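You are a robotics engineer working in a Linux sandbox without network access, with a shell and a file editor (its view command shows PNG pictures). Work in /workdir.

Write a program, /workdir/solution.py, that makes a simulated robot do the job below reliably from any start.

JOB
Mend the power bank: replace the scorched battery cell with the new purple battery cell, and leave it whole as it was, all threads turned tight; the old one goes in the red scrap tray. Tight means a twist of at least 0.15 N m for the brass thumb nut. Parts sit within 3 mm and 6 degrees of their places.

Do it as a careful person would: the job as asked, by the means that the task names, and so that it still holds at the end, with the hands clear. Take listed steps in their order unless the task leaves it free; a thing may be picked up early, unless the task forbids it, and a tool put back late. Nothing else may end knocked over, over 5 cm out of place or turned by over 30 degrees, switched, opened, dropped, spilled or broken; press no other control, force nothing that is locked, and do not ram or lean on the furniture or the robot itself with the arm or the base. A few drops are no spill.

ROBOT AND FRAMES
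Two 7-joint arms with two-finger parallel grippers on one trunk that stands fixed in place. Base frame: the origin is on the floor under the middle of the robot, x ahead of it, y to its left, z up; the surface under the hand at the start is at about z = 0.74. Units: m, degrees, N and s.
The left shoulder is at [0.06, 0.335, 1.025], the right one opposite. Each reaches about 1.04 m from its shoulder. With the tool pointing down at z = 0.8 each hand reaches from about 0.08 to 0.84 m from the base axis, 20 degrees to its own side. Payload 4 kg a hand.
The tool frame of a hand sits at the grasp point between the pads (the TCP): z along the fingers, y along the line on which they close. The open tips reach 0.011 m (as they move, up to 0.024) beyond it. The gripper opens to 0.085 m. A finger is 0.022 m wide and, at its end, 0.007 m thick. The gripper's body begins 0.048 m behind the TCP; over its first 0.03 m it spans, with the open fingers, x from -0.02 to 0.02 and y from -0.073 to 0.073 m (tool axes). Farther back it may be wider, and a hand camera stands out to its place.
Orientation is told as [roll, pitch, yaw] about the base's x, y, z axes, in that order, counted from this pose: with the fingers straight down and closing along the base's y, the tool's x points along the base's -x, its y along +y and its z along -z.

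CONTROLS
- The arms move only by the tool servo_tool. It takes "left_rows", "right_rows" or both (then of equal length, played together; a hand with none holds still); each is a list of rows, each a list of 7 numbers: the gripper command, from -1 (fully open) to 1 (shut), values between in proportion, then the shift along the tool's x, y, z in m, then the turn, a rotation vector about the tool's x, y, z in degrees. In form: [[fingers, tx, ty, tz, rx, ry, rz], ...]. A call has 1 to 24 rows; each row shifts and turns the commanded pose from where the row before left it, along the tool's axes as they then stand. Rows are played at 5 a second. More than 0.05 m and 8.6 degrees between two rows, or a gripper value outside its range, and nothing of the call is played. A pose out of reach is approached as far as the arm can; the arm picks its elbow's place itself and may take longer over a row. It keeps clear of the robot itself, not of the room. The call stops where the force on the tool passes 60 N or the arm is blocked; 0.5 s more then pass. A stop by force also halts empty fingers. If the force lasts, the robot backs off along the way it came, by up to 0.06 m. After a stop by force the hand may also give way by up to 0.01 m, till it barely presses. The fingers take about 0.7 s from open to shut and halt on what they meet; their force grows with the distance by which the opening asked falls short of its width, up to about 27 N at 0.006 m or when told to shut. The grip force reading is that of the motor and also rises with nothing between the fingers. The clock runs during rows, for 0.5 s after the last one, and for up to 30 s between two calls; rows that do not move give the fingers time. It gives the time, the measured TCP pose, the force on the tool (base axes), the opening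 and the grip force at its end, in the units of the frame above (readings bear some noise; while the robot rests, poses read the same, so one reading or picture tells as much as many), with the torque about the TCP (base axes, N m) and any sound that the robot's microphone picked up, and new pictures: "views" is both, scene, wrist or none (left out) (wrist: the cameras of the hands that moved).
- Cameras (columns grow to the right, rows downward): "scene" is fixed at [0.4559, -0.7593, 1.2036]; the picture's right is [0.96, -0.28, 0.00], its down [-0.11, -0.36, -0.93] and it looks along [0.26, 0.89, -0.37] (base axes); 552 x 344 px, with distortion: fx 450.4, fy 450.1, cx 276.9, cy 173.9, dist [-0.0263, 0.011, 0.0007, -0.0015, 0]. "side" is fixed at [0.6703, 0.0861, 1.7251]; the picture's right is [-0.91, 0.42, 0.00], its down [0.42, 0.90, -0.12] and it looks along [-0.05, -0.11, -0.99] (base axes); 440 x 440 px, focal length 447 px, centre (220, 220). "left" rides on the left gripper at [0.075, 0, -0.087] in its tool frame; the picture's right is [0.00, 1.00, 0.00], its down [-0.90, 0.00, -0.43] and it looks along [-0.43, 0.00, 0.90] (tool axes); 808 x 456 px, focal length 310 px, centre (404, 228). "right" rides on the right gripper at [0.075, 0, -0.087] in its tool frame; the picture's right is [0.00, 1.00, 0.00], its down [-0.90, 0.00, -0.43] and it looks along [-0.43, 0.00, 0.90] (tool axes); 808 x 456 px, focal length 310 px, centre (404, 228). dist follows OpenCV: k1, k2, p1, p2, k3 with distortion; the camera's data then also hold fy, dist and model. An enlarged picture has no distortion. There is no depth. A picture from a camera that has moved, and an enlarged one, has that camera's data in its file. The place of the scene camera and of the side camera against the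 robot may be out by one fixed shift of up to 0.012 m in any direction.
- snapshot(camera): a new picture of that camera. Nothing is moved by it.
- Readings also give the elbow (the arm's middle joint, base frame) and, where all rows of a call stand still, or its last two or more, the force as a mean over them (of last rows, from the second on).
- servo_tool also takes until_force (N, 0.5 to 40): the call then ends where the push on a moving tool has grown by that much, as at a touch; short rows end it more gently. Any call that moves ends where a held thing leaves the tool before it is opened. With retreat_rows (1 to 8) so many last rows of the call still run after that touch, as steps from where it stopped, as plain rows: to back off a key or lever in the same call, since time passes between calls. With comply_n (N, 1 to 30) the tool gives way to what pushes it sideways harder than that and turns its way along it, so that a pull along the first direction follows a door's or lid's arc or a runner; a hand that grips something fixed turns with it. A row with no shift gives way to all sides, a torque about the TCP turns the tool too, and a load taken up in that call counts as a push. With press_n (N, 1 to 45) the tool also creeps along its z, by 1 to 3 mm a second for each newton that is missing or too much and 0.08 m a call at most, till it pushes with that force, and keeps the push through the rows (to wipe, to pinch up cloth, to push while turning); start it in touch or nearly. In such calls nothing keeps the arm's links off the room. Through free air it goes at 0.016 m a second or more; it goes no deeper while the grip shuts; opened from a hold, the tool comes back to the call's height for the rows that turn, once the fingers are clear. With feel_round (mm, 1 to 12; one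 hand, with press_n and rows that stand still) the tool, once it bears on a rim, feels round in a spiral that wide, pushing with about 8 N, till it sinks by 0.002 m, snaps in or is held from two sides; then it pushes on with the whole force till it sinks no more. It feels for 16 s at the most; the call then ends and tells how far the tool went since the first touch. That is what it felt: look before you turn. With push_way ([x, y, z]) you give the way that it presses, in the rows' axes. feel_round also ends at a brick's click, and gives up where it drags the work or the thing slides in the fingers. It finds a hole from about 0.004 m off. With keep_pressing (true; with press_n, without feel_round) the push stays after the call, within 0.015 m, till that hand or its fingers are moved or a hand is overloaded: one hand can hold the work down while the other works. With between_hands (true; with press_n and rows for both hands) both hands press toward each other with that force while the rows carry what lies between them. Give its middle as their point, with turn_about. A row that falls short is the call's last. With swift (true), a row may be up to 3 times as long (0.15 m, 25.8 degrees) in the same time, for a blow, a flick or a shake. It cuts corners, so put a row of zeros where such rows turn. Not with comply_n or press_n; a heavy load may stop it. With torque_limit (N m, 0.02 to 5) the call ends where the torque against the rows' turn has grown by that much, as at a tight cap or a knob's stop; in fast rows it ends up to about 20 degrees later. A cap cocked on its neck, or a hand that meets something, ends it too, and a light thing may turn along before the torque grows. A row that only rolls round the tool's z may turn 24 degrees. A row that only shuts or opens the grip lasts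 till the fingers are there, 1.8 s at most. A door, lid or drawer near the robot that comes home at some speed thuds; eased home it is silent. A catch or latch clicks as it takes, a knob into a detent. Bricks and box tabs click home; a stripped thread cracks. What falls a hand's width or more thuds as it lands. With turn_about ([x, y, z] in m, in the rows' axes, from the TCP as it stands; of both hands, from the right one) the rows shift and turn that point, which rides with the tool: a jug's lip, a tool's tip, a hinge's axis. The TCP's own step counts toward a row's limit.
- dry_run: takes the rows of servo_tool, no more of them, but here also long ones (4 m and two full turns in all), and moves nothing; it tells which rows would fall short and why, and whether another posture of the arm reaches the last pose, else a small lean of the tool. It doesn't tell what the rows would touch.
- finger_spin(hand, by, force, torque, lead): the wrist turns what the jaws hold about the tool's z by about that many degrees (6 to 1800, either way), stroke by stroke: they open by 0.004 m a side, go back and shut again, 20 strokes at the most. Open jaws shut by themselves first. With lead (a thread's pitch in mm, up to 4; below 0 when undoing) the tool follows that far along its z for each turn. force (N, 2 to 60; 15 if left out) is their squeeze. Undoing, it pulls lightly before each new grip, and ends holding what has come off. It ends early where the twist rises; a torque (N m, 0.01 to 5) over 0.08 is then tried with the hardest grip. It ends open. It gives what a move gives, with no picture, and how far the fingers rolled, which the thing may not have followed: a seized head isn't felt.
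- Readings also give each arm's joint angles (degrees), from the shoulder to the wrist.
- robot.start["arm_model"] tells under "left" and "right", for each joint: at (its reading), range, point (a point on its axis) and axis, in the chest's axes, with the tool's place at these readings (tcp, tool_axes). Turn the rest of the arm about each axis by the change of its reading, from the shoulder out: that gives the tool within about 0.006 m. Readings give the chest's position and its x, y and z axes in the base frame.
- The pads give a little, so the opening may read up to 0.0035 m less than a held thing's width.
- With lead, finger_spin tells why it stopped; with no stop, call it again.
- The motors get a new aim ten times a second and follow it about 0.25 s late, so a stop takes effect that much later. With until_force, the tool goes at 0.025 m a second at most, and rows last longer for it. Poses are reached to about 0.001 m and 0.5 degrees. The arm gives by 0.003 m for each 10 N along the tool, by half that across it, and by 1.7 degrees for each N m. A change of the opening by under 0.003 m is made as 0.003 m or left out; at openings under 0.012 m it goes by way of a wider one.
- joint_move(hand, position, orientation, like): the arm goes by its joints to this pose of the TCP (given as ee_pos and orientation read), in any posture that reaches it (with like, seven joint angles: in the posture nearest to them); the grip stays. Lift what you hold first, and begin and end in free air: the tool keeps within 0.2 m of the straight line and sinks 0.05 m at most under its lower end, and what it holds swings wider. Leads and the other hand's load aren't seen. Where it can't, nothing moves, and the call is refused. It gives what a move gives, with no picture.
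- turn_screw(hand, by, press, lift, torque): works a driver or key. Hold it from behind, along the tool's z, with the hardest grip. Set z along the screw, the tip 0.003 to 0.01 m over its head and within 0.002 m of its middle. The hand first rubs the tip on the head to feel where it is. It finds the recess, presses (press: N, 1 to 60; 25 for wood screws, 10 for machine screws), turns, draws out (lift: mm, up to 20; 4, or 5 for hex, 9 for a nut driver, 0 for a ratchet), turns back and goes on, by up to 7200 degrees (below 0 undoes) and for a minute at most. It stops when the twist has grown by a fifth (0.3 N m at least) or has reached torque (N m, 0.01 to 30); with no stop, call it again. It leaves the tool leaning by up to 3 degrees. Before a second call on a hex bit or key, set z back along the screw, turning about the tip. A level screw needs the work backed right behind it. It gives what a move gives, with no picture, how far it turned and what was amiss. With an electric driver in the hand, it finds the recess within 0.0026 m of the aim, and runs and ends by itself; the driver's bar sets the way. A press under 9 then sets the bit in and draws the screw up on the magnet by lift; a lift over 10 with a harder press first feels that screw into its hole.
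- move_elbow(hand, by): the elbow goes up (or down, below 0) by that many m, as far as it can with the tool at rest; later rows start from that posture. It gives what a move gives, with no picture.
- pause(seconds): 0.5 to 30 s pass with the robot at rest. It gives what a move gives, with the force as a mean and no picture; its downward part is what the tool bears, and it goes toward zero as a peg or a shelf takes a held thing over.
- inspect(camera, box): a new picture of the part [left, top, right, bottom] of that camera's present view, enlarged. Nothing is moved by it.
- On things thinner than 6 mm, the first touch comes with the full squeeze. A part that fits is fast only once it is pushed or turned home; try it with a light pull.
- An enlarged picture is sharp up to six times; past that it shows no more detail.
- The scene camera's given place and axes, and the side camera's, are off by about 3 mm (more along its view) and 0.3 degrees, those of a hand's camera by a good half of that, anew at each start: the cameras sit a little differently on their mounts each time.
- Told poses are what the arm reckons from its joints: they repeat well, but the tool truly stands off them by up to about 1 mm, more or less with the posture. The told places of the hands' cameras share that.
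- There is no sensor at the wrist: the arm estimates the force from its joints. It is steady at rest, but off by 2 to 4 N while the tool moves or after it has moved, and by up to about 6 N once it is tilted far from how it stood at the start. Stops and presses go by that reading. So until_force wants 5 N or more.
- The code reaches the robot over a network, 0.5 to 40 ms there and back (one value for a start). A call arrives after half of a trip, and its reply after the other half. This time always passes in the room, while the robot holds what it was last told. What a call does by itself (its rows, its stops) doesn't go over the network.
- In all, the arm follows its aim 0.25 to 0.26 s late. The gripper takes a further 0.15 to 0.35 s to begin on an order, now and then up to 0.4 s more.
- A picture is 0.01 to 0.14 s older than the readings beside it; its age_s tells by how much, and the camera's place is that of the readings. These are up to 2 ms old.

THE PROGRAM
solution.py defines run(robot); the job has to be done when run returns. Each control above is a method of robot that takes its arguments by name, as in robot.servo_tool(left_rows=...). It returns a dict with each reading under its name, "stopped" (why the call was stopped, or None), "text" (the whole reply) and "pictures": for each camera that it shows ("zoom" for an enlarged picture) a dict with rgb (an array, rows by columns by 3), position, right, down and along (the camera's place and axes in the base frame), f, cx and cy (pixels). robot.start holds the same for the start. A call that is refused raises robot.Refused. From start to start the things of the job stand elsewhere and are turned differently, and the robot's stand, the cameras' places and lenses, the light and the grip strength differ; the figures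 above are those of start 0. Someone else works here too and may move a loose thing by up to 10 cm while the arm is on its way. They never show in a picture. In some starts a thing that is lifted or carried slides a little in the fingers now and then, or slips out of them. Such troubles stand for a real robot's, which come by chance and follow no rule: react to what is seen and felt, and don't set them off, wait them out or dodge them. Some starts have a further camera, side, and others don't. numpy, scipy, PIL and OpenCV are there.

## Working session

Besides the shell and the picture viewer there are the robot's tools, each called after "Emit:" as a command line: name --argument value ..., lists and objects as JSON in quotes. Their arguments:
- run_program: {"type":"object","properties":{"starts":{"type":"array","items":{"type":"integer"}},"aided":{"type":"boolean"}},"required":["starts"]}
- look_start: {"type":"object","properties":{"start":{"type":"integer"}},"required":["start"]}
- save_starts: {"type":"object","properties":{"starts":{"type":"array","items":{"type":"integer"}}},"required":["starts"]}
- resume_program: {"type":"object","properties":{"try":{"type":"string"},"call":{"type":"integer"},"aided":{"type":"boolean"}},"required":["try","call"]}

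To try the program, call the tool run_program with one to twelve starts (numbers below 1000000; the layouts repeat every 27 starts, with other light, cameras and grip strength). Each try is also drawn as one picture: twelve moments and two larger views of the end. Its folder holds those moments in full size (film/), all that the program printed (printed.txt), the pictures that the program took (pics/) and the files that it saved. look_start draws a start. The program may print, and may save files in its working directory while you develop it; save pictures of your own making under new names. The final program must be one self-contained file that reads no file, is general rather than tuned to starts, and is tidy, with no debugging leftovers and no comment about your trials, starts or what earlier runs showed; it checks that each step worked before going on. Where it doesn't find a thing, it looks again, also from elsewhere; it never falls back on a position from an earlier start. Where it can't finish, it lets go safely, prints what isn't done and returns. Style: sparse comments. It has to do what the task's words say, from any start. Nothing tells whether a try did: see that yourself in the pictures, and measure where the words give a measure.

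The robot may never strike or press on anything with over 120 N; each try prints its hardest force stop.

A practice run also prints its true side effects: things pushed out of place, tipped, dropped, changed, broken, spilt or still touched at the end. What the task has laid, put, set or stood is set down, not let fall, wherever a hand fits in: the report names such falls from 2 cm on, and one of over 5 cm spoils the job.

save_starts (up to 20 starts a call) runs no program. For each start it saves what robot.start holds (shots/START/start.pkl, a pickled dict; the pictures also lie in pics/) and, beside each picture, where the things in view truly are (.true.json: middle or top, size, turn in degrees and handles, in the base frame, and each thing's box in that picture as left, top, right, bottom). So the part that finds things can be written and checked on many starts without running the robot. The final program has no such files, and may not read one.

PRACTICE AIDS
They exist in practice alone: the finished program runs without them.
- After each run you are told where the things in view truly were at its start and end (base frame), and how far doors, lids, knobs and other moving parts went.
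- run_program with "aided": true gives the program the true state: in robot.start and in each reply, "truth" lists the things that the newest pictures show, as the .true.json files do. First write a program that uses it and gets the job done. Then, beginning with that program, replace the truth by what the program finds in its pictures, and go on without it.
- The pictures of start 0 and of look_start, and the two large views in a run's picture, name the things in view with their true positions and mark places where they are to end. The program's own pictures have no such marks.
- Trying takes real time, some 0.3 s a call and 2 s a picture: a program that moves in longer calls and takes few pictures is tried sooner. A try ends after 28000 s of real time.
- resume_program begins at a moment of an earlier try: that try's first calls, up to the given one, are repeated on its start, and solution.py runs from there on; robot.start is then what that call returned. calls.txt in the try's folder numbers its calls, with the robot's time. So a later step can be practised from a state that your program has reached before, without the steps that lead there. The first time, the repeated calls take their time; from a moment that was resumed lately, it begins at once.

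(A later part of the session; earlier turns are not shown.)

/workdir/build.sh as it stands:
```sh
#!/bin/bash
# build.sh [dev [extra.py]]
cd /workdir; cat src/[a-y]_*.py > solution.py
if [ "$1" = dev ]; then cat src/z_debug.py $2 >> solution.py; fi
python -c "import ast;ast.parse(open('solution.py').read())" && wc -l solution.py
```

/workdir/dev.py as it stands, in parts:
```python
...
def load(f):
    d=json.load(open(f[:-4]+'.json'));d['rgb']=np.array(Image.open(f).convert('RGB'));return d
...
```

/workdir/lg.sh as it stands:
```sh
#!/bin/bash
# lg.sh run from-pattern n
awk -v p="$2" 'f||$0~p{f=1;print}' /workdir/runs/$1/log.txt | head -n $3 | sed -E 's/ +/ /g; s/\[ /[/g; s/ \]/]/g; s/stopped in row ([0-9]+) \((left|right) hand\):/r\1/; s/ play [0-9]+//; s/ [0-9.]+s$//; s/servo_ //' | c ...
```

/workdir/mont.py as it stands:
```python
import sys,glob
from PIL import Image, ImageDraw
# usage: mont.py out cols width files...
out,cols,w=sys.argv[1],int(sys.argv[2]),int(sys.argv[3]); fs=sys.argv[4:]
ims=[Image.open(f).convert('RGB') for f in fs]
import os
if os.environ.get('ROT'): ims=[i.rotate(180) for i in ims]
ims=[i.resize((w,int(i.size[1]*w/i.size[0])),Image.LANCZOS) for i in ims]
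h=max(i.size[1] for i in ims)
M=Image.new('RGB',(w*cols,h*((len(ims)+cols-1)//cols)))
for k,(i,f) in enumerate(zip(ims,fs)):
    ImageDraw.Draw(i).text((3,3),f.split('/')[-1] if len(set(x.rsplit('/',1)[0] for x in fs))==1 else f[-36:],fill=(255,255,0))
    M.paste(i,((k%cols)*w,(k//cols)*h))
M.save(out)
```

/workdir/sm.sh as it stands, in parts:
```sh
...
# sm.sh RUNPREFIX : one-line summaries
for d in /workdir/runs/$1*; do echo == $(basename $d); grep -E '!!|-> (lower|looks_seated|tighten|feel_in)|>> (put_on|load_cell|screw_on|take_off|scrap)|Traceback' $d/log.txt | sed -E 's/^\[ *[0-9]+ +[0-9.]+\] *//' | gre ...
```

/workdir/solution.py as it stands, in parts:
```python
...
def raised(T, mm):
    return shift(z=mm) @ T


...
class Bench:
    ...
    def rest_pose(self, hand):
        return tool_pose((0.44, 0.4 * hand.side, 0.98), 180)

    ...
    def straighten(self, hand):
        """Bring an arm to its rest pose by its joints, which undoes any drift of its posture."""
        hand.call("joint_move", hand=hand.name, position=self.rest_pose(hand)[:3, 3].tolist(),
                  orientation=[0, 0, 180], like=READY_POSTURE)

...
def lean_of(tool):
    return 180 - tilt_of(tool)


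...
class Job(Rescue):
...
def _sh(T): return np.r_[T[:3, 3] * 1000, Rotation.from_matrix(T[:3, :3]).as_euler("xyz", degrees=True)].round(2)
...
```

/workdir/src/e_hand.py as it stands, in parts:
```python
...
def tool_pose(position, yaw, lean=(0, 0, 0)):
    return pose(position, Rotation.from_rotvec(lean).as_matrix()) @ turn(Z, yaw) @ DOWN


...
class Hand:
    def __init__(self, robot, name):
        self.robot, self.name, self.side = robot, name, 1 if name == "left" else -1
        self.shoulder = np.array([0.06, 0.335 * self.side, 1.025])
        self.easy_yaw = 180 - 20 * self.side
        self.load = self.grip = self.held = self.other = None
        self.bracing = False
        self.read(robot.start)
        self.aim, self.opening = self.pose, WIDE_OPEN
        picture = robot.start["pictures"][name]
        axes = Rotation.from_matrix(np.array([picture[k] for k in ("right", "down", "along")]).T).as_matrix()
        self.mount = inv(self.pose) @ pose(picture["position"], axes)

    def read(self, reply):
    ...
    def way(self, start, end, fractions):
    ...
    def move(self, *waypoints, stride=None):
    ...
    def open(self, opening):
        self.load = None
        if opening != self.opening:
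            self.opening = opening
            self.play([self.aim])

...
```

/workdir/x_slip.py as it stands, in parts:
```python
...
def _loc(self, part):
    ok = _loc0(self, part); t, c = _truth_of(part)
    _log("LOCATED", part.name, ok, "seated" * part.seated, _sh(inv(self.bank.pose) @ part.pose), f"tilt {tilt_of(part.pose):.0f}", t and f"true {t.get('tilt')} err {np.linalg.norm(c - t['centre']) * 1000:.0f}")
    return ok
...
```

Emit:
run_program --starts '[312,313,314,315,316,317,318,319,320,321,322,323]' --aided true

```text
start 312: the program ran to its end; ended at 798 s after 305 calls; force stops 0; side effects: none; picture: runs/032_start312/film.png
truly, at the start (base frame, m): power bank cover middle [0.605, 0.11, 0.766], turned -90.0 degrees; purple battery cell middle [0.726, -0.106, 0.755], turned 177.0 degrees; brass thumb nut middle [0.605, 0.231, 0.79], turned -90.0 degrees; brass thumb nut middle [0.605, -0.011, 0.79], turned -90.0 degrees; red scrap tray inside top [0.71, 0.181, 0.749], turned -178.0 degrees; cell cradle middle [0.675, -0.09, 0.75], turned -90.0 degrees; power bank middle [0.605, 0.11, 0.77], turned -90.0 degrees
truly, at the end (base frame, m): cell retainer middle [0.605, 0.11, 0.771], turned -90.0 degrees; charge board middle [0.638, 0.142, 0.748], turned -87.0 degrees; power bank cover middle [0.528, 0.022, 0.762], turned -90.0 degrees; purple battery cell middle [0.604, 0.181, 0.758], turned -90.0 degrees; purple battery cell middle [0.727, -0.106, 0.755], turned 177.0 degrees; purple battery cell middle [0.605, 0.039, 0.758], turned -90.0 degrees; brass thumb nut middle [0.653, 0.279, 0.751], turned -99.0 degrees; brass thumb nut middle [0.606, -0.082, 0.751], turned -137.0 degrees; scorched battery cell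 middle [0.605, 0.11, 0.758], turned -90.0 degrees; red scrap tray inside top [0.712, 0.181, 0.749], turned -177.0 degrees; power bank middle [0.605, 0.11, 0.77], turned -90.0 degrees; blue work mat middle [0.615, 0.11, 0.742], turned -90.0 degrees; red scrap tray middle [0.712, 0.181, 0.758], turned -177.0 degrees
Setback: harness dropped the board (tilt)
Stopped: the board cannot be laid straight. Not done: take the board off; take the retainer off; find the scorched cell; put the scorched cell in the tray; put the new cell in; put the retainer back; put the board back; put the cover back; screw a nut on tight; screw a nut on tight

start 313: the program ran to its end; ended at 444 s after 176 calls; force stops 0; side effects: none; picture: runs/032_start313/film.png
truly, at the start (base frame, m): power bank cover middle [0.605, -0.09, 0.766], turned -90.0 degrees; purple battery cell middle [0.738, -0.186, 0.754], turned 154.0 degrees; brass thumb nut middle [0.605, 0.031, 0.79], turned -90.0 degrees; brass thumb nut middle [0.605, -0.211, 0.79], turned -90.0 degrees; red scrap tray inside top [0.627, 0.121, 0.749], turned 17.0 degrees; red scrap tray middle [0.627, 0.121, 0.758], turned 17.0 degrees; power bank middle [0.605, -0.09, 0.77], turned -90.0 degrees; blue work mat middle [0.615, -0.09, 0.742], turned -90.0 degrees; cell cradle middle [0.675, -0.29, 0.75], turned -90.0 degrees
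truly, at the end (base frame, m): power bank cover middle [0.605, -0.09, 0.766], turned -90.0 degrees; purple battery cell middle [0.738, -0.186, 0.754], turned 154.0 degrees; brass thumb nut middle [0.605, 0.031, 0.79], turned -90.0 degrees; brass thumb nut middle [0.535, -0.209, 0.751], turned 173.0 degrees; red scrap tray inside top [0.627, 0.121, 0.749], turned 17.0 degrees; power bank middle [0.605, -0.09, 0.77], turned -90.0 degrees; blue work mat middle [0.615, -0.09, 0.742], turned -90.0 degrees; cell cradle middle [0.675, -0.29, 0.75], turned -90.0 degrees; red scrap tray middle [0.627, 0.121, 0.758], turned 17.0 degrees
Setback: harness dropped the nut (tilt)
CRASH seated" * part.seated, _sh(inv(self.bank.pose) @ part.pose), f"tilt {tilt_of(part.pose):.0f}", t and f"true {t.get('tilt')} err {np.linalg.norm(c - t['centre']) * 1000:.0f}")
                                   ~~~~~~~~~^~~~~~~~~~~~~
TypeError: can't multiply sequence by non-int of type 'numpy.bool'

start 314: the program ran to its end; ended at 265 s after 97 calls; force stops 0; side effects: none; picture: runs/032_start314/film.png
truly, at the start (base frame, m): power bank cover middle [0.605, -0.09, 0.766], turned -90.0 degrees; purple battery cell middle [0.732, -0.278, 0.754], turned 26.0 degrees; brass thumb nut middle [0.605, 0.031, 0.79], turned -90.0 degrees; brass thumb nut middle [0.605, -0.211, 0.79], turned -90.0 degrees; red scrap tray inside top [0.708, -0.05, 0.749], turned 61.0 degrees; power bank middle [0.605, -0.09, 0.77], turned -90.0 degrees; blue work mat middle [0.615, -0.09, 0.742], turned -90.0 degrees; cell cradle middle [0.675, -0.29, 0.75], turned -90.0 degrees; red scrap tray middle [0.708, -0.05, 0.758], turned 61.0 degrees
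truly, at the end (base frame, m): power bank cover middle [0.605, -0.09, 0.766], turned -90.0 degrees; purple battery cell middle [0.732, -0.278, 0.754], turned 26.0 degrees; brass thumb nut middle [0.605, 0.031, 0.79], turned -90.0 degrees; brass thumb nut middle [0.587, -0.218, 0.79], turned -139.0 degrees; red scrap tray inside top [0.708, -0.05, 0.749], turned 61.0 degrees; power bank middle [0.605, -0.09, 0.77], turned -90.0 degrees; cell cradle middle [0.675, -0.29, 0.75], turned -90.0 degrees; blue work mat middle [0.615, -0.09, 0.742], turned -90.0 degrees; red scrap tray middle [0.708, -0.05, 0.758], turned 61.0 degrees
Setback: harness dropped the nut (level)
CRASH seated" * part.seated, _sh(inv(self.bank.pose) @ part.pose), f"tilt {tilt_of(part.pose):.0f}", t and f"true {t.get('tilt')} err {np.linalg.norm(c - t['centre']) * 1000:.0f}")
                                   ~~~~~~~~~^~~~~~~~~~~~~
TypeError: can't multiply sequence by non-int of type 'numpy.bool'

start 315: the program ran to its end; ended at 554 s after 208 calls; force stops 0; side effects: none; picture: runs/032_start315/film.png
truly, at the start (base frame, m): power bank cover middle [0.555, 0.06, 0.766], turned -90.0 degrees; purple battery cell middle [0.625, -0.067, 0.754], turned 33.0 degrees; brass thumb nut middle [0.555, 0.181, 0.79], turned -90.0 degrees; brass thumb nut middle [0.555, -0.061, 0.79], turned -90.0 degrees; red scrap tray inside top [0.637, 0.25, 0.749], turned -90.0 degrees; red scrap tray middle [0.637, 0.25, 0.758], turned -90.0 degrees; power bank middle [0.555, 0.06, 0.77], turned -90.0 degrees; cell cradle middle [0.625, -0.14, 0.75], turned -90.0 degrees; blue work mat middle [0.565, 0.06, 0.742], turned -90.0 degrees
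truly, at the end (base frame, m): power bank cover middle [0.555, 0.06, 0.766], turned -90.0 degrees; purple battery cell middle [0.625, -0.067, 0.754], turned 33.0 degrees; brass thumb nut middle [0.546, 0.244, 0.751], turned -175.0 degrees; brass thumb nut middle [0.555, -0.131, 0.751], turned -134.0 degrees; red scrap tray inside top [0.638, 0.25, 0.749], turned -89.0 degrees; red scrap tray middle [0.638, 0.25, 0.758], turned -89.0 degrees; power bank middle [0.554, 0.059, 0.77], turned -90.0 degrees; blue work mat middle [0.565, 0.06, 0.742], turned -90.0 degrees; cell cradle middle [0.625, -0.14, 0.75], turned -90.0 degrees
Setback: harness dropped the nut (level)
CRASH seated" * part.seated, _sh(inv(self.bank.pose) @ part.pose), f"tilt {tilt_of(part.pose):.0f}", t and f"true {t.get('tilt')} err {np.linalg.norm(c - t['centre']) * 1000:.0f}")
                                   ~~~~~~~~~^~~~~~~~~~~~~
TypeError: can't multiply sequence by non-int of type 'numpy.bool'

start 316: the program ran to its end; ended at 275 s after 99 calls; force stops 0; side effects: none; picture: runs/032_start316/film.png
truly, at the start (base frame, m): power bank cover middle [0.655, -0.09, 0.766], turned -90.0 degrees; purple battery cell middle [0.696, -0.327, 0.754], turned -16.0 degrees; brass thumb nut middle [0.655, 0.031, 0.79], turned -90.0 degrees; brass thumb nut middle [0.655, -0.211, 0.79], turned -90.0 degrees; red scrap tray inside top [0.761, 0.024, 0.749], turned -122.0 degrees; power bank middle [0.655, -0.09, 0.77], turned -90.0 degrees; cell cradle middle [0.725, -0.29, 0.75], turned -90.0 degrees; red scrap tray middle [0.761, 0.024, 0.758], turned -122.0 degrees; blue work mat middle [0.665, -0.09, 0.742], turned -90.0 degrees
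truly, at the end (base frame, m): power bank cover middle [0.655, -0.09, 0.766], turned -90.0 degrees; purple battery cell middle [0.696, -0.327, 0.754], turned -16.0 degrees; brass thumb nut middle [0.655, 0.031, 0.79], turned -90.0 degrees; brass thumb nut middle [0.666, -0.186, 0.79], turned -156.0 degrees; red scrap tray inside top [0.761, 0.024, 0.749], turned -122.0 degrees; power bank middle [0.655, -0.09, 0.77], turned -90.0 degrees; blue work mat middle [0.665, -0.09, 0.742], turned -90.0 degrees; cell cradle middle [0.725, -0.29, 0.75], turned -90.0 degrees; red scrap tray middle [0.761, 0.024, 0.758], turned -122.0 degrees; power bank leaflet middle [1.05, -0.167, 0.873], turned -71.0 degrees
Setback: harness dropped the nut (tilt)
solution.py:1592: UserWarning: Gimbal lock detected. Setting third angle to zero since it is not possible to uniquely determine all angles.
  T, score, _ = max((self.judge(part, T, views) for T in poses), key=lambda result: result[2])
CRASH seated" * part.seated, _sh(inv(self.bank.pose) @ part.pose), f"tilt {tilt_of(part.pose):.0f}", t and f"true {t.get('tilt')} err {np.linalg.norm(c - t['centre']) * 1000:.0f}")
                                   ~~~~~~~~~^~~~~~~~~~~~~
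TypeError: can't multiply sequence by non-int of type 'numpy.bool'

start 317: the program ran to its end; ended at 558 s after 221 calls; force stops 0; side effects: none; picture: runs/032_start317/film.png
truly, at the start (base frame, m): power bank cover middle [0.555, 0.11, 0.766], turned -90.0 degrees; purple battery cell middle [0.676, -0.101, 0.754], turned 128.0 degrees; brass thumb nut middle [0.555, 0.231, 0.79], turned -90.0 degrees; brass thumb nut middle [0.555, -0.011, 0.79], turned -90.0 degrees; red scrap tray inside top [0.57, 0.312, 0.749], turned 2.0 degrees; red scrap tray middle [0.57, 0.312, 0.758], turned 2.0 degrees; power bank middle [0.555, 0.11, 0.77], turned -90.0 degrees; blue work mat middle [0.565, 0.11, 0.742], turned -90.0 degrees; cell cradle middle [0.625, -0.09, 0.75], turned -90.0 degrees
truly, at the end (base frame, m): power bank cover middle [0.555, 0.11, 0.766], turned -90.0 degrees; purple battery cell middle [0.676, -0.101, 0.754], turned 127.0 degrees; brass thumb nut middle [0.49, 0.249, 0.751], turned 100.0 degrees; brass thumb nut middle [0.556, -0.081, 0.751], turned 54.0 degrees; red scrap tray inside top [0.57, 0.313, 0.749], turned 2.0 degrees; red scrap tray middle [0.57, 0.313, 0.758], turned 2.0 degrees; power bank middle [0.555, 0.11, 0.77], turned -90.0 degrees; blue work mat middle [0.565, 0.11, 0.742], turned -90.0 degrees; cell cradle middle [0.625, -0.09, 0.75], turned -90.0 degrees
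Setback: harness dropped the nut (level)
Setback: something is in the fingers' way at the nut
Setback: something is in the fingers' way at the nut
CRASH seated" * part.seated, _sh(inv(self.bank.pose) @ part.pose), f"tilt {tilt_of(part.pose):.0f}", t and f"true {t.get('tilt')} err {np.linalg.norm(c - t['centre']) * 1000:.0f}")
                                   ~~~~~~~~~^~~~~~~~~~~~~
TypeError: can't multiply sequence by non-int of type 'numpy.bool'

start 318: the program ran to its end; ended at 391 s after 154 calls; force stops 0; side effects: none; picture: runs/032_start318/film.png
truly, at the start (base frame, m): power bank cover middle [0.605, -0.04, 0.766], turned -90.0 degrees; purple battery cell middle [0.608, -0.24, 0.754], turned -70.0 degrees; brass thumb nut middle [0.605, 0.081, 0.79], turned -90.0 degrees; brass thumb nut middle [0.605, -0.161, 0.79], turned -90.0 degrees; red scrap tray inside top [0.687, 0.15, 0.749], turned -90.0 degrees; cell cradle middle [0.675, -0.24, 0.75], turned -90.0 degrees; power bank middle [0.605, -0.04, 0.77], turned -90.0 degrees; red scrap tray middle [0.687, 0.15, 0.758], turned -90.0 degrees; blue work mat middle [0.615, -0.04, 0.742], turned -90.0 degrees
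truly, at the end (base frame, m): power bank cover middle [0.605, -0.04, 0.766], turned -90.0 degrees; purple battery cell middle [0.608, -0.24, 0.754], turned -70.0 degrees; brass thumb nut middle [0.605, 0.081, 0.79], turned -90.0 degrees; brass thumb nut middle [0.508, -0.264, 0.751], turned -16.0 degrees; red scrap tray inside top [0.687, 0.15, 0.749], turned -90.0 degrees; cell cradle middle [0.675, -0.24, 0.75], turned -90.0 degrees; power bank middle [0.605, -0.04, 0.77], turned -90.0 degrees; blue work mat middle [0.615, -0.04, 0.742], turned -90.0 degrees; red scrap tray middle [0.687, 0.15, 0.758], turned -90.0 degrees
Setback: harness dropped the nut (level)
CRASH seated" * part.seated, _sh(inv(self.bank.pose) @ part.pose), f"tilt {tilt_of(part.pose):.0f}", t and f"true {t.get('tilt')} err {np.linalg.norm(c - t['centre']) * 1000:.0f}")
                                   ~~~~~~~~~^~~~~~~~~~~~~
TypeError: can't multiply sequence by non-int of type 'numpy.bool'

start 319: the program ran to its end; ended at 459 s after 182 calls; force stops 0; side effects: none; picture: runs/032_start319/film.png
truly, at the start (base frame, m): power bank cover middle [0.655, -0.04, 0.766], turned -90.0 degrees; purple battery cell middle [0.837, -0.147, 0.749], turned 78.0 degrees; brass thumb nut middle [0.655, 0.081, 0.79], turned -90.0 degrees; brass thumb nut middle [0.655, -0.161, 0.79], turned -90.0 degrees; red scrap tray inside top [0.737, 0.15, 0.749], turned -90.0 degrees; cell cradle middle [0.725, -0.24, 0.75], turned -90.0 degrees; power bank middle [0.655, -0.04, 0.77], turned -90.0 degrees; blue work mat middle [0.665, -0.04, 0.742], turned -90.0 degrees
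truly, at the end (base frame, m): cell retainer middle [0.654, -0.04, 0.771], turned -90.0 degrees; charge board middle [0.587, 0.088, 0.748], turned -90.0 degrees; power bank cover middle [0.578, -0.128, 0.762], turned -90.0 degrees; purple battery cell middle [0.654, 0.031, 0.758], turned -90.0 degrees; purple battery cell middle [0.837, -0.147, 0.749], turned 78.0 degrees; purple battery cell middle [0.655, -0.111, 0.758], turned -90.0 degrees; brass thumb nut middle [0.655, 0.151, 0.751], turned -94.0 degrees; brass thumb nut middle [0.655, -0.232, 0.751], turned -137.0 degrees; scorched battery cell middle [0.654, -0.04, 0.758], turned -90.0 degrees; red scrap tray inside top [0.737, 0.15, 0.749], turned -90.0 degrees; cell cradle middle [0.725, -0.24, 0.75], turned -90.0 degrees; red scrap tray middle [0.737, 0.15, 0.758], turned -90.0 degrees
CRASH ~~^^^^^^^^^^^^^^^^^^
  File "solution.py", line 2218, in g
    if mode: _drop(self, hand, mode)
             ~~~~~^^^^^^^^^^^^^^^^^^
  File "solution.py", line 2192, in _drop
    hand = grip.hand; hand.open(grip.opening)
           ^^^^^^^^^
AttributeError: 'NoneType' object has no attribute 'hand'

start 320: the program ran to its end; ended at 481 s after 172 calls; force stops 0; side effects: none; picture: runs/032_start320/film.png
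truly, at the start (base frame, m): power bank cover middle [0.655, 0.06, 0.766], turned -90.0 degrees; purple battery cell middle [0.79, -0.18, 0.754], turned 6.0 degrees; brass thumb nut middle [0.655, 0.181, 0.79], turned -90.0 degrees; brass thumb nut middle [0.655, -0.061, 0.79], turned -90.0 degrees; red scrap tray inside top [0.57, 0.181, 0.749], turned 84.0 degrees; red scrap tray middle [0.57, 0.181, 0.758], turned 84.0 degrees; power bank middle [0.655, 0.06, 0.77], turned -90.0 degrees; blue work mat middle [0.665, 0.06, 0.742], turned -90.0 degrees; cell cradle middle [0.725, -0.14, 0.75], turned -90.0 degrees
truly, at the end (base frame, m): power bank cover middle [0.655, 0.06, 0.766], turned -90.0 degrees; purple battery cell middle [0.793, -0.18, 0.754], turned 6.0 degrees; brass thumb nut middle [0.647, 0.251, 0.751], turned -95.0 degrees; brass thumb nut middle [0.656, -0.133, 0.751], turned -143.0 degrees; red scrap tray inside top [0.57, 0.181, 0.749], turned 84.0 degrees; power bank middle [0.655, 0.059, 0.77], turned -90.0 degrees; blue work mat middle [0.665, 0.06, 0.742], turned -90.0 degrees; red scrap tray middle [0.57, 0.181, 0.758], turned 84.0 degrees; cell cradle middle [0.725, -0.14, 0.75], turned -90.0 degrees; power bank leaflet middle [0.969, 0.194, 0.873], turned -86.0 degrees
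Setback: harness dropped the cover (tilt)
CRASH seated" * part.seated, _sh(inv(self.bank.pose) @ part.pose), f"tilt {tilt_of(part.pose):.0f}", t and f"true {t.get('tilt')} err {np.linalg.norm(c - t['centre']) * 1000:.0f}")
                                   ~~~~~~~~~^~~~~~~~~~~~~
TypeError: can't multiply sequence by non-int of type 'numpy.bool'

start 321: the program ran to its end; ended at 271 s after 95 calls; force stops 0; side effects: none; picture: runs/032_start321/film.png
truly, at the start (base frame, m): power bank cover middle [0.705, -0.04, 0.766], turned -90.0 degrees; purple battery cell middle [0.693, -0.207, 0.754], turned 161.0 degrees; brass thumb nut middle [0.705, 0.081, 0.79], turned -90.0 degrees; brass thumb nut middle [0.705, -0.161, 0.79], turned -90.0 degrees; red scrap tray inside top [0.711, 0.179, 0.749], turned 52.0 degrees; red scrap tray middle [0.711, 0.179, 0.758], turned 52.0 degrees; cell cradle middle [0.775, -0.24, 0.75], turned -90.0 degrees; power bank middle [0.705, -0.04, 0.77], turned -90.0 degrees; blue work mat middle [0.715, -0.04, 0.742], turned -90.0 degrees
truly, at the end (base frame, m): power bank cover middle [0.705, -0.041, 0.766], turned -90.0 degrees; purple battery cell middle [0.693, -0.207, 0.754], turned 161.0 degrees; brass thumb nut middle [0.704, 0.08, 0.79], turned -90.0 degrees; brass thumb nut middle [0.69, -0.153, 0.79], turned -121.0 degrees; red scrap tray inside top [0.711, 0.179, 0.749], turned 52.0 degrees; power bank middle [0.705, -0.041, 0.77], turned -90.0 degrees; cell cradle middle [0.775, -0.24, 0.75], turned -90.0 degrees; blue work mat middle [0.715, -0.04, 0.742], turned -90.0 degrees; red scrap tray middle [0.711, 0.179, 0.758], turned 52.0 degrees; power bank leaflet middle [1.063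, -0.079, 0.873], turned -71.0 degrees
Setback: harness dropped the nut (level)
CRASH seated" * part.seated, _sh(inv(self.bank.pose) @ part.pose), f"tilt {tilt_of(part.pose):.0f}", t and f"true {t.get('tilt')} err {np.linalg.norm(c - t['centre']) * 1000:.0f}")
                                   ~~~~~~~~~^~~~~~~~~~~~~
TypeError: can't multiply sequence by non-int of type 'numpy.bool'

start 322: the program ran to its end; ended at 501 s after 182 calls; force stops 0; side effects: pb lid is still touched; picture: runs/032_start322/film.png
truly, at the start (base frame, m): power bank cover middle [0.605, -0.09, 0.766], turned -90.0 degrees; purple battery cell middle [0.725, -0.237, 0.754], turned -70.0 degrees; brass thumb nut middle [0.605, 0.031, 0.79], turned -90.0 degrees; brass thumb nut middle [0.605, -0.211, 0.79], turned -90.0 degrees; red scrap tray inside top [0.687, 0.1, 0.749], turned -90.0 degrees; red scrap tray middle [0.687, 0.1, 0.758], turned -90.0 degrees; cell cradle middle [0.675, -0.29, 0.75], turned -90.0 degrees; power bank middle [0.605, -0.09, 0.77], turned -90.0 degrees; blue work mat middle [0.615, -0.09, 0.742], turned -90.0 degrees
truly, at the end (base frame, m): cell retainer middle [0.605, -0.09, 0.771], turned -90.0 degrees; charge board middle [0.605, -0.09, 0.777], turned -90.0 degrees; power bank cover middle [0.509, 0.01, 0.92], turned 0.0 degrees; purple battery cell middle [0.604, -0.019, 0.758], turned -90.0 degrees; purple battery cell middle [0.725, -0.237, 0.754], turned -70.0 degrees; purple battery cell middle [0.605, -0.161, 0.758], turned -90.0 degrees; brass thumb nut middle [0.605, 0.101, 0.751], turned -83.0 degrees; brass thumb nut middle [0.605, -0.284, 0.751], turned -134.0 degrees; scorched battery cell middle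 [0.605, -0.09, 0.758], turned -90.0 degrees; red scrap tray inside top [0.687, 0.1, 0.749], turned -90.0 degrees; power bank middle [0.605, -0.09, 0.77], turned -90.0 degrees; blue work mat middle [0.615, -0.09, 0.742], turned -90.0 degrees; red scrap tray middle [0.687, 0.1, 0.758], turned -90.0 degrees; cell cradle middle [0.675, -0.29, 0.75], turned -90.0 degrees; power bank leaflet middle [0.934, -0.221, 0.873], turned -73.0 degrees
Setback: harness dropped the cover (level)
Setback: the left arm was stopped: stopped in row 14 (left hand): the arm was blocked; the commanded pose is now the measured one
CRASH 1)
    return umr_minimum(a, axis, None, out, keepdims, initial, where)
ValueError: zero-size array to reduction operation minimum which has no identity

start 323: the program ran to its end; ended at 438 s after 180 calls; force stops 0; side effects: none; picture: runs/032_start323/film.png
truly, at the start (base frame, m): power bank cover middle [0.555, -0.04, 0.766], turned -90.0 degrees; purple battery cell middle [0.705, -0.258, 0.752], turned 24.0 degrees; brass thumb nut middle [0.555, 0.081, 0.79], turned -90.0 degrees; brass thumb nut middle [0.555, -0.161, 0.79], turned -90.0 degrees; red scrap tray inside top [0.637, 0.15, 0.749], turned -90.0 degrees; cell cradle middle [0.625, -0.24, 0.75], turned -90.0 degrees; red scrap tray middle [0.637, 0.15, 0.758], turned -90.0 degrees; power bank middle [0.555, -0.04, 0.77], turned -90.0 degrees; blue work mat middle [0.565, -0.04, 0.742], turned -90.0 degrees
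truly, at the end (base frame, m): cell retainer middle [0.555, -0.04, 0.771], turned -90.0 degrees; charge board middle [0.487, 0.087, 0.748], turned -90.0 degrees; power bank cover middle [0.48, -0.129, 0.762], turned -90.0 degrees; purple battery cell middle [0.554, 0.031, 0.758], turned -90.0 degrees; purple battery cell middle [0.706, -0.258, 0.752], turned 25.0 degrees; purple battery cell middle [0.555, -0.111, 0.758], turned -90.0 degrees; brass thumb nut middle [0.554, 0.152, 0.751], turned -91.0 degrees; brass thumb nut middle [0.556, -0.233, 0.751], turned 59.0 degrees; scorched battery cell middle [0.555, -0.04, 0.758], turned -90.0 degrees; red scrap tray inside top [0.637, 0.15, 0.749], turned -90.0 degrees; cell cradle middle [0.625, -0.24, 0.75], turned -90.0 degrees; red scrap tray middle [0.637, 0.15, 0.758], turned -90.0 degrees; power bank middle [0.555, -0.04, 0.77], turned -90.0 degrees; blue work mat middle [0.565, -0.04, 0.742], turned -90.0 degrees
CRASH ~~^^^^^^^^^^^^^^^^^^
  File "solution.py", line 2218, in g
    if mode: _drop(self, hand, mode)
             ~~~~~^^^^^^^^^^^^^^^^^^
  File "solution.py", line 2192, in _drop
    hand = grip.hand; hand.open(grip.opening)
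           ^^^^^^^^^
AttributeError: 'NoneType' object has no attribute 'hand'
```

```bash
cd /workdir && sed -i 's/"seated" \* part.seated/"seated" * bool(part.seated)/' x_slip.py && for s in 312 313 315 317 318 322; do echo == $s; grep -E 'DROP|LOCATED|>> (drag|lay|turn_over|shut_round)|!! |Error' runs/032_start$s/log.txt | sed -E 's/ +/ /g' | cut -c1-150; done; tail -12 runs/032_start322/log.txt | cut -c1-160
```

```text
== 312
[ 174 435.6] DROP board tilt [18.13 34.65 49.54 -0.8 13.7 -3.33]
[ 174 435.6] !! park harness dropped the board (tilt)
[ 174 435.6] !! take_off harness dropped the board (tilt)
[ 184 460.9] LOCATED board True [ 33.63 34.16 7.37 179.66 2.69 -177.51] tilt 177 true 180 err 1
[ 187 477.1] >> drag board
[ 204 518.2] LOCATED board True [ 33.41 34.05 6.84 -179.79 1.37 -177.25] tilt 179 true 180 err 1
[ 207 532.1] >> drag board
[ 224 572.8] LOCATED board True [ 33.73 33.96 7.15 179.72 -2.06 -177.26] tilt 178 true 180 err 1
[ 227 586.1] >> drag board
[ 244 625.5] LOCATED board True [ 33.5 33.11 6.71 179.77 -0.8 -177.41] tilt 179 true 180 err 1
[ 247 639.0] >> drag board
[ 264 678.5] LOCATED board True [ 33.46 32.98 6.95 179.94 0.2 -177.26] tilt 180 true 180 err 1
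[ 267 691.6] >> drag board
[ 284 732.6] LOCATED board True [ 33.67 32.71 7.32 -179.58 0.56 -177.14] tilt 179 true 180 err 1
[ 287 745.5] >> drag board
[ 304 786.0] LOCATED board True [ 33.79 32.13 7.01 179.89 1.52 -177.68] tilt 178 true 180 err 1
[ 304 786.0] !! set_right the board cannot be laid straight
[ 304 786.0] !! review the board cannot be laid straight
[ 304 786.0] !! recover the board cannot be laid straight
== 313
[ 81 232.4] DROP nut tilt [ 26.33 -100.52 48.28 16.7 -9.1 -10.97]
[ 81 232.4] !! park harness dropped the nut (tilt)
[ 81 232.4] !! unscrew harness dropped the nut (tilt)
[ 93 252.5] LOCATED nut True [ 50.71 -104.8 14.06 -177.96 -1.13 120.3 ] tilt 178 true 180 err 2
[ 98 274.2] >> shut_round nut
[ 102 280.9] >> lay right
[ 120 314.3] LOCATED nut True [ -67.98 -120.56 13.41 179.5 1.16 79.16] tilt 179 true 180 err 1
[ 125 332.6] >> shut_round nut
[ 129 339.0] >> lay right
[ 147 375.5] LOCATED nut True [ -70.24 -123.18 12.56 -87.27 71.23 -129.97] tilt 89 true 90 err 1
[ 152 391.3] >> shut_round nut
[ 156 398.1] >> lay right
 _log("LOCATED", part.name, ok, "seated" * part.seated, _sh(inv(self.bank.pose) @ part.pose), f"tilt {tilt_of(part.pose):.0f}", t and f"true {t.get('t
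TypeError: can't multiply sequence by non-int of type 'numpy.bool'
== 315
[ 145 393.7] DROP nut level [ 25.75 136.7 44.92 0.3 0.1 7.45]
[ 145 393.7] !! park harness dropped the nut (level)
[ 145 393.7] !! unscrew harness dropped the nut (level)
[ 157 414.2] LOCATED nut True [ 19.25 135.84 14.05 92.08 -73.05 169.8 ] tilt 91 true 90 err 2
[ 160 429.0] >> drag nut
[ 177 466.0] LOCATED nut True [ 22.42 162.39 14.78 179.14 1.46 45.16] tilt 178 true 180 err 3
[ 182 488.7] >> shut_round nut
[ 186 495.9] >> lay left
 _log("LOCATED", part.name, ok, "seated" * part.seated, _sh(inv(self.bank.pose) @ part.pose), f"tilt {tilt_of(part.pose):.0f}", t and f"true {t.get('t
TypeError: can't multiply sequence by non-int of type 'numpy.bool'
== 317
[ 141 368.9] DROP nut level [ 14.79 129.61 56.92 -0.1 0. -6.14]
[ 141 368.9] !! park harness dropped the nut (level)
[ 141 368.9] !! unscrew harness dropped the nut (level)
[ 153 390.3] LOCATED nut True [ -10.64 137.33 13.89 92.21 -59.14 -175.48] tilt 91 true 90 err 2
[ 158 412.1] >> shut_round nut
[ 160 414.6] !! shut_round something is in the fingers' way at the nut
[ 160 414.6] !! set_right something is in the fingers' way at the nut
[ 160 414.6] !! review something is in the fingers' way at the nut
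[ 160 414.6] !! recover something is in the fingers' way at the nut
[ 172 437.3] LOCATED nut True [-11.03 137.27 13.95 104.61 -81.02 171.66] tilt 92 true 90 err 2
[ 177 456.7] >> shut_round nut
[ 179 459.0] !! shut_round something is in the fingers' way at the nut
[ 179 459.0] !! set_right something is in the fingers' way at the nut
[ 179 459.0] !! review something is in the fingers' way at the nut
[ 179 459.0] !! recover something is in the fingers' way at the nut
[ 191 481.2] LOCATED nut True [ -11.09 137.8 14.14 91.94 -45.33 -175.55] tilt 91 true 90 err 2
[ 196 501.5] >> shut_round nut
[ 200 508.2] >> lay left
 _log("LOCATED", part.name, ok, "seated" * part.seated, _sh(inv(self.bank.pose) @ part.pose), f"tilt {tilt_of(part.pose):.0f}", t and f"true {t.get('t
TypeError: can't multiply sequence by non-int of type 'numpy.bool'
== 318
[ 84 237.6] DROP nut level [-32.4 -76.98 49.02 0.2 0. 0.82]
[ 84 237.6] !! park harness dropped the nut (level)
[ 84 237.6] !! unscrew harness dropped the nut (level)
[ 96 258.5] LOCATED nut True [ -53.33 -75.86 12.77 -178.55 0.61 170.47] tilt 178 true 180 err 1
[ 101 277.7] >> shut_round nut
[ 105 284.5] >> lay right
[ 123 319.8] LOCATED nut True [ -92.64 -201.22 12.98 91.38 -13.83 -167.5 ] tilt 91 true 90 err 1
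[ 128 336.9] >> shut_round nut
[ 132 343.4] >> lay right
 _log("LOCATED", part.name, ok, "seated" * part.seated, _sh(inv(self.bank.pose) @ part.pose), f"tilt {tilt_of(part.pose):.0f}", t and f"true {t.get('t
TypeError: can't multiply sequence by non-int of type 'numpy.bool'
== 322
[ 155 413.1] DROP cover level [-37.04 38.65 47.66 0.1 0. 7.36]
[ 155 413.1] !! park harness dropped the cover (level)
[ 155 413.1] !! take_off harness dropped the cover (level)
[ 168 462.5] LOCATED cover True [ -95.7 30.82 36.19 -179.93 -0.14 -176.64] tilt 180 true 180 err 2
[ 173 481.1] >> shut_round cover
[ 177 488.3] >> turn_over right
[ 182 501.2] !! turn_over the left arm was stopped: stopped in row 14 (left hand): the arm was blocked; the commanded pose is now the measured one
[ 182 501.2] !! set_right the left arm was stopped: stopped in row 14 (left hand): the arm was blocked; the commanded pose is now the measured one
[ 182 501.2] !! review the left arm was stopped: stopped in row 14 (left hand): the arm was blocked; the commanded pose is now the measured one
[ 182 501.2] !! recover the left arm was stopped: stopped in row 14 (left hand): the arm was blocked; the commanded pose is now the measured one
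[ 182 501.2] >> lay right
ValueError: zero-size array to reduction operation minimum which has no identity
    ~~~~~~~~^^^^^^
  File "solution.py", line 2141, in g
    try: r = f(self, *a, **k)
             ~^^^^^^^^^^^^^^^
  File "solution.py", line 1723, in lay
    rows = self.places(part, [hand.grip], self.room_map(things), self.room_map(things + zones), lie)
  File "solution.py", line 1293, in places
    gap = room[cells[..., 0], cells[..., 1]].min(1)
    return umr_minimum(a, axis, None, out, keepdims, initial, where)
ValueError: zero-size array to reduction operation minimum which has no identity
```

```bash
cd /workdir && ./lg.sh 032_start322 '>> shut_round' 26 210 | grep -v text; echo; ./lg.sh 032_start312 '>> drag' 12 200; echo; ./lg.sh 032_start317 '>> set_right' 22 200 | tail -14
```

```text
[173 481.1] >> shut_round cover
[174 482.2] R 3 [511.5 -90.5 817.9] [0.3, 0.1, 93.6] F [0.4, 1.8, -1.0] gap 51.1 q7 -107.7 
[175 484.6] R 9 {'until_force': 6} [511.6 -90.4 793.1] [0.2, 0.1, 93.5] F [-1.1, -0.5, -0.8] gap 51.1 q7 -107.2 
[176 486.2] R 1 [511.5 -90.3 793.3] [0.0, -0.2, 93.5] F [-1.6, 0.3, -1.6] gap 40.0 q7 -107.1 
[177 488.3] R 8 [511.1 -90.2 823.7] [0.0, -0.2, 93.5] F [-0.6, -0.1, -0.6] gap 40.0 q7 -108.1 
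[177 488.3] >> turn_over right
[178 491.9] R 15 [439.9 -400.4 980.3] [0.1, 0.2, 179.9] F [-1.0, 0.0, -2.3] gap 40.0 q7 8.2 
[179 492.6] R joint_ 0 [440.1 -399.9 980.1] [0.1, 0.2, 179.9] F [-1.1, 0.1, -2.2] gap 40.0 q7 8.1 
[180 496.6] R 17 [538.6 -19. 920.7] [-90.0, 0.0, -179.9] F [0.7, 1.3, -3.5] gap 40.0 q7 62.9 
[181 497.9] L 1 [439.7 400.3 980.6] [-0.2, 0.0, -179.9] F [-1.9, -0.8, 0.5] gap 61.1 q7 8.2 
[182 501.2] L 14 [475.6 123.1 926.5] [86.6, 0.3, 179.3] F [0.2, 1.2, 1.1] gap 61.1 q7 66.8 r14 the arm was blocked; the commanded pose is now the measured one 
[182 501.2] !! turn_over the left arm was stopped: r14 the arm was blocked; the commanded pose is now the measured one
[182 501.2] !! set_right the left arm was stopped: r14 the arm was blocked; the commanded pose is now the measured one
[182 501.2] !! review the left arm was stopped: r14 the arm was blocked; the commanded pose is now the measured one
[182 501.2] !! recover the left arm was stopped: r14 the arm was blocked; the commanded pose is now the measured one
[182 501.2] >> recover
[182 501.2] >> lay right
[182 501.2] Traceback (most recent call last):
 File "solution.py", line 2171, in run
 try: _run0(_Spy(robot))
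 ~~~~~^^^^^^^^^^^^^
 File "solution.py", line 2070, in run
 job.attempt(steps[0][1])
 ~~~~~~~~~~~^^^^^^^^^^^^^
 File "solution.py", line 2047, in attempt

[187 477.1] >> drag board
[187 477.1] >> choose_grip board
[187 477.1] grip 3.3 left [-1.33 0.17 -24.99 -0.46 -2.67 -177.23] 0
[188 479.6] L 1 [440.5 399.8 980.2] [0.1, 0.1, 179.9] F [0.6, 0.0, -0.5] gap 0.0 q7 9.1 
[189 482.2] L 10 [637.5 144.7 825.1] [0.0, -0.1, 179.8] F [0.2, 1.4, 0.6] gap 0.0 q7 -20.7 
[189 482.2] >> lower
[190 485.2] L 19 {'until_force': 6} [638.4 145.5 775.2] [0.1, 0.0, 179.9] F [-0.1, 0.0, 1.4] gap 0.0 q7 -21.5 r12 TOUCH 
[190 485.2] -> lower 17.8
[191 487.5] L 9 {'until_force': 25} [638.7 119.8 775.3] [0.0, 0.1, 179.9] F [0.4, 2.7, 3.8] gap 0.0 q7 -23.7 
[192 488.9] L 4 [638.3 119. 824.] [0.2, 0.1, 179.9] F [-0.1, 0.2, -0.3] gap 0.0 q7 -23.3 
[193 491.8] L 11 [438.9 398.9 980.8] [-0.1, 0.1, -179.7] F [-0.4, 0.0, 0.3] gap 0.0 q7 8.2 
[194 492.5] L joint_ 0 [439.6 400.3 980.] [-0.2, 0.0, -179.7] F [1.8, -0.4, -0.3] gap 0.0 q7 8.4 

[158 412.1] >> shut_round nut
[159 413.4] L 3 [542.5 265. 801.5] [0.6, -10.2, -83.6] F [0.3, -0.1, 0.2] gap 35.2 q7 -78.4 
[160 414.6] L 9 {'until_force': 6} [542.7 264.6 796.6] [0.7, -10.1, -83.6] F [0.3, -1.2, 1.0] gap 34.8 q7 -78.1 r4 TOUCH 
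[160 414.6] !! shut_round something is in the fingers' way at the nut
[160 414.6] !! set_right something is in the fingers' way at the nut
[160 414.6] !! review something is in the fingers' way at the nut
[160 414.6] !! recover something is in the fingers' way at the nut
[160 414.6] >> recover
[161 415.9] L 4 [542.8 264.6 846.5] [0.8, -10.2, -83.6] F [0.7, 0.1, -2.1] gap 35.2 q7 -80.9 
[161 415.9] >> review
[162 419.7] L 15 [528.6 133.9 978.8] [5.1, 11.3, -179.4] F [-0.2, 1.7, -1.6] gap 35.2 q7 -26.0 
[163 421.0] L 1 [528.6 133.9 978.7] [5.1, 11.3, -179.3] F [-0.2, 1.6, -1.6] gap 84.8 q7 -26.0 
[164 421.0] fit#43 cover pic [23] score 0.97 [555.63 111.37 750.18 -0.05 0.01 -0.06] moved [0.2 -0.07 1.18 -0.05 0.01 0.] ERR [0.6 1.4 1.7] yaw -0.1 tilt 0
[164 421.0] fit#44 tray pic [23] score 1.00 [569.61 314.42 744.63 -0.05 -0.4 -87.59] moved [0.09 0.14 -0.37 -0.05 -0.4 0.07] ERR [-0.4 2.5 -0.9] yaw 0.4 tilt 0
```

```bash
cd /workdir; tail -4 runs/032_start322/calls.txt | cut -c1-200; tail -3 runs/032_start319/calls.txt | cut -c1-200; cat x_arm.py; tail -5 runs/032_start319/log.txt | cut -c1-150; grep -n "choose_grip board" -A1 runs/032_start319/log.txt | tail -3; python - <<'E'
import pickle
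s=pickle.load(open('/workdir/shots/0/start.pkl','rb'))
for n in('left','right'): print([j['range'] for j in s['arm_model'][n]['joints']] if 'joints' in s['arm_model'][n] else s['arm_model'][n])
E
```

```text
179 492.6 s joint_move
180 496.6 s servo_tool
181 497.9 s servo_tool
182 501.2 s servo_tool
180 452.1 s joint_move
181 456.2 s servo_tool
182 458.5 s joint_move

def run(robot):
    job = Job(robot)
    def show(tag, h):
        r = robot.pause(seconds=0.5)
        print(tag, h.name[0], np.round(r[h.name + "_joint angles"]), np.round(r[h.name + "_elbow"], 2), _sh(h.pose)[:3].round())
    def home(h):
        h.call("joint_move", hand=h.name, position=job.rest_pose(h)[:3, 3].tolist(), orientation=[0, 0, 180], like=READY_POSTURE)
    for h in job.hands: home(h); show("home", h)
    for h in job.hands:
        try:
            for a in (0, 15, 30, 45, 60):
                h.move(tool_pose((0.56, 0.1 * h.side, 0.95), 180, np.radians(-a * h.side) * X)); show(f"in{a}", h)
            h.move(tool_pose((0.56, 0.1 * h.side, 0.95), 180)); show("back", h)
            for a in (20, 40, 60):
                h.move(tool_pose((0.56, 0.2 * h.side, 0.95), 180, np.radians(a * h.side) * X)); show(f"out{a}", h)
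            h.move(tool_pose((0.56, 0.1 * h.side, 0.95), 180)); show("back", h)
            for a in (30, 60):
                h.move(tool_pose((0.66, 0.1 * h.side, 0.88), 180, np.radians(-a) * Y)); show(f"fwd{a}", h)
            h.move(tool_pose((0.56, 0.1 * h.side, 0.95), 180)); show("back", h)
        except Setback as e: print(e)
        job.retire(h); home(h); show("home", h)
  File "solution.py", line 2192, in _drop
    hand = grip.hand; hand.open(grip.opening)
           ^^^^^^^^^
AttributeError: 'NoneType' object has no attribute 'hand'

--
242:[ 179  449.9] >> choose_grip board
243-[ 180  452.1]    L joint_ 0  [440.1 399.9 979.8] [0.2, 0.0, -180.0] F [1.2, 0.1, -2.1] gap 35.6 q7 8.6    
{'at': [-4.29, 24.47, -31.5, 78.38, 12.62, 80.64, 153.09], 'range': [[-175.0, 175.0], [-126.0, 126.0], [-175.0, 175.0], [2.0, 145.0], [-175.0, 175.0], [-117.0, 117.0], [-175.0, 175.0]], 'point': [[0.06, 0.33, -0.1284], [0.0596, 0.3354, 0.0], [0.146, 0.3482, 0.1915], [0.2303, 0.3491, 0.3843], [0.411, 0.2503, 0.3518], [0.5041, 0.2028, 0.3346], [0.504, 0.2025, 0.1671]], 'axis': [[0.0, 0.0, -1.0], [-0.0749, 0.9972, 0.0], [0.4131, 0.031, 0.9102], [0.4104, 0.8859, -0.2165], [0.8796, -0.4472, -0.1626], [0.4531, 0.8915, -0.0008], [-0.0004, -0.0007, -1.0]], 'slides': [False, False, False, False, False, False, False], 'tcp': [0.5039, 0.2024, 0.0251], 'tool_axes': [[-1.0, 0.0005, 0.0004], [0.0005, 1.0, -0.0007], [-0.0004, -0.0007, -1.0]]}
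{'at': [-13.3, 29.18, -49.36, 77.97, 21.96, 82.57, 144.88], 'range': [[-175.0, 175.0], [-126.0, 126.0], [-175.0, 175.0], [2.0, 145.0], [-175.0, 175.0], [-117.0, 117.0], [-175.0, 175.0]], 'point': [[0.06, -0.33, -0.1284], [0.0588, -0.3352, 0.0], [0.1571, -0.365, 0.1837], [0.2538, -0.3836, 0.3697], [0.4197, -0.2596, 0.3453], [0.5054, -0.199, 0.3316], [0.5055, -0.1989, 0.1642]], 'axis': [[0.0, 0.0, 1.0], [0.23, 0.9732, 0.0], [-0.4745, 0.1121, -0.8731], [-0.495, 0.7862, 0.37], [-0.8108, -0.571, 0.1286], [-0.5759, 0.8176, -0.0009], [-0.0012, 0.0003, 1.0]], 'slides': [False, False, False, False, False, False, False], 'tcp': [0.5057, -0.1989, 0.0221], 'tool_axes': [[-1.0, -0.0008, -0.0012], [-0.0008, 1.0, -0.0003], [0.0012, -0.0003, -1.0]]}
```

```bash
cd /workdir && cat > x_arm.py <<'E'

def run(robot):
    job = Job(robot); L, R = job.hands
    L.opening, R.opening = 61, 0
    def show(tag, h):
        r = robot.pause(seconds=0.5)
        print(tag, h.name[0], np.round(r[h.name + "_joint angles"]), np.round(r[h.name + "_elbow"], 2), _sh(h.pose)[:3].round(), round(lean_of(h.pose)))
    show("giver", R); show("start", L)
    for x, y, z in ((0.479, 0.12, 0.92), (0.6, 0.12, 0.92)):
        end = tool_pose((x, y, z), 180, np.radians(-90) * X); start = L.aim
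        try:
            for T in L.way(start, end, (0.33, 0.66, 0.85, 1)): L.move(T); show(f"{x}", L)
        except Setback as e: print(str(e)[:90]); show("stop", L)
        L.move(raised(job.rest_pose(L), 0)); job.straighten(L); show("home", L)
E
sed -i 's/picture = robot.start\["pictures"\]\[name\]/picture = robot.start["pictures"][name]/' src/e_hand.py; ./build.sh dev x_arm.py; python - <<'E'
s=open('/workdir/solution.py').read()
s=s.replace('''        picture = robot.start["pictures"][name]\n''','''        picture = robot.snapshot(camera=name)["pictures"][name]\n''')
open('/workdir/solution.py','w').write(s)
E
cat > probe.sh <<'E'
#!/bin/bash
# probe.sh extra.py : dev build that can be resumed (no start pictures needed)
cd /workdir; ./build.sh dev $1
python - <<'P'
s=open('/workdir/solution.py').read()
s=s.replace('''        picture = robot.start["pictures"][name]\n''','''        picture = robot.snapshot(camera=name)["pictures"][name]; robot.start.setdefault("pictures", {})[name] = picture\n''')
open('/workdir/solution.py','w').write(s)
P
E
chmod +x probe.sh; ./probe.sh x_arm.py
```

```text
2187 solution.py
2187 solution.py
```

Emit:
resume_program --try "032_start322" --call 181 --aided true

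```text
start 322: the program ran to its end; ended at 530 s after 26 calls; force stops 0; side effects: pb lid is still touched; picture: runs/033_start322/film.png
truly, at the start (base frame, m): power bank cover middle [0.605, -0.09, 0.766], turned -90.0 degrees; purple battery cell middle [0.725, -0.237, 0.754], turned -70.0 degrees; brass thumb nut middle [0.605, 0.031, 0.79], turned -90.0 degrees; brass thumb nut middle [0.605, -0.211, 0.79], turned -90.0 degrees; red scrap tray inside top [0.687, 0.1, 0.749], turned -90.0 degrees; red scrap tray middle [0.687, 0.1, 0.758], turned -90.0 degrees; cell cradle middle [0.675, -0.29, 0.75], turned -90.0 degrees; power bank middle [0.605, -0.09, 0.77], turned -90.0 degrees; blue work mat middle [0.615, -0.09, 0.742], turned -90.0 degrees
truly, at the end (base frame, m): cell retainer middle [0.605, -0.09, 0.771], turned -90.0 degrees; charge board middle [0.605, -0.09, 0.777], turned -90.0 degrees; power bank cover middle [0.509, 0.011, 0.92], turned 0.0 degrees; purple battery cell middle [0.604, -0.019, 0.758], turned -90.0 degrees; purple battery cell middle [0.725, -0.237, 0.754], turned -70.0 degrees; purple battery cell middle [0.605, -0.161, 0.758], turned -90.0 degrees; brass thumb nut middle [0.605, 0.101, 0.751], turned -83.0 degrees; brass thumb nut middle [0.605, -0.284, 0.751], turned -134.0 degrees; scorched battery cell middle [0.605, -0.09, 0.758], turned -90.0 degrees; red scrap tray inside top [0.687, 0.1, 0.749], turned -90.0 degrees; power bank middle [0.605, -0.09, 0.77], turned -90.0 degrees; blue work mat middle [0.615, -0.09, 0.742], turned -90.0 degrees; red scrap tray middle [0.687, 0.1, 0.758], turned -90.0 degrees; cell cradle middle [0.675, -0.29, 0.75], turned -90.0 degrees; power bank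 leaflet middle [0.934, -0.221, 0.873], turned -73.0 degrees
giver r [-26.  73. -42.  97. -65.  56.  63.] [ 0.42 -0.51  1.15] [538. -20. 920.] 90
start l [-16.  15.  -7. 102.   2.  63.   8.] [0.16 0.36 1.43] [440. 400. 980.] 0
0.479 l [-28.  23. -13. 103. -26.  65.  29.] [0.2  0.41 1.41] [453. 307. 961.] 30
0.479 l [-36.  40. -23. 108. -47.  65.  48.] [0.27 0.49 1.35] [465. 215. 941.] 59
0.479 l [-37.  55. -29. 108. -56.  65.  60.] [0.33 0.54 1.27] [473. 162. 930.] 76
the left arm was stopped: stopped in row 4 (left hand): the arm was blocked; the commanded
stop l [-36.  63. -32. 107. -59.  66.  66.] [0.36 0.55 1.22] [477. 131. 926.] 85
home l [-16.  15.  -6. 102.   2.  63.   9.] [0.16 0.37 1.43] [440. 400. 980.] 0
0.6 l [-26.  27. -13.  96. -25.  66.  26.] [0.23 0.42 1.4 ] [493. 308. 961.] 30
0.6 l [-32.  47. -24.  92. -44.  68.  39.] [0.32 0.5  1.31] [545. 214. 940.] 59
0.6 l [-32.  61. -31.  88. -52.  69.  46.] [0.37 0.53 1.23] [575. 162. 928.] 76
0.6 l [-29.  74. -35.  81. -56.  72.  51.] [0.41 0.53 1.15] [599. 119. 919.] 90
home l [-16.  15.  -7. 102.   2.  63.   9.] [0.16 0.36 1.43] [440. 400. 981.] 0
```

```bash
cd /workdir && ls runs/033_start322/film | head -20; python mont.py /tmp/m.png 3 552 $(ls runs/033_start322/film/*scene* runs/033_start322/film/*.png | sort -u | sed -n '4p;5p;6p;9p;10p;11p')
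```

```text
00_0s.png
01_26s.png
02_66s.png
03_91s.png
04_111s.png
05_142s.png
06_177s.png
07_240s.png
08_285s.png
09_370s.png
10_449s.png
11_530s.pngls: cannot access 'runs/033_start322/film/*scene*': No such file or directory
```

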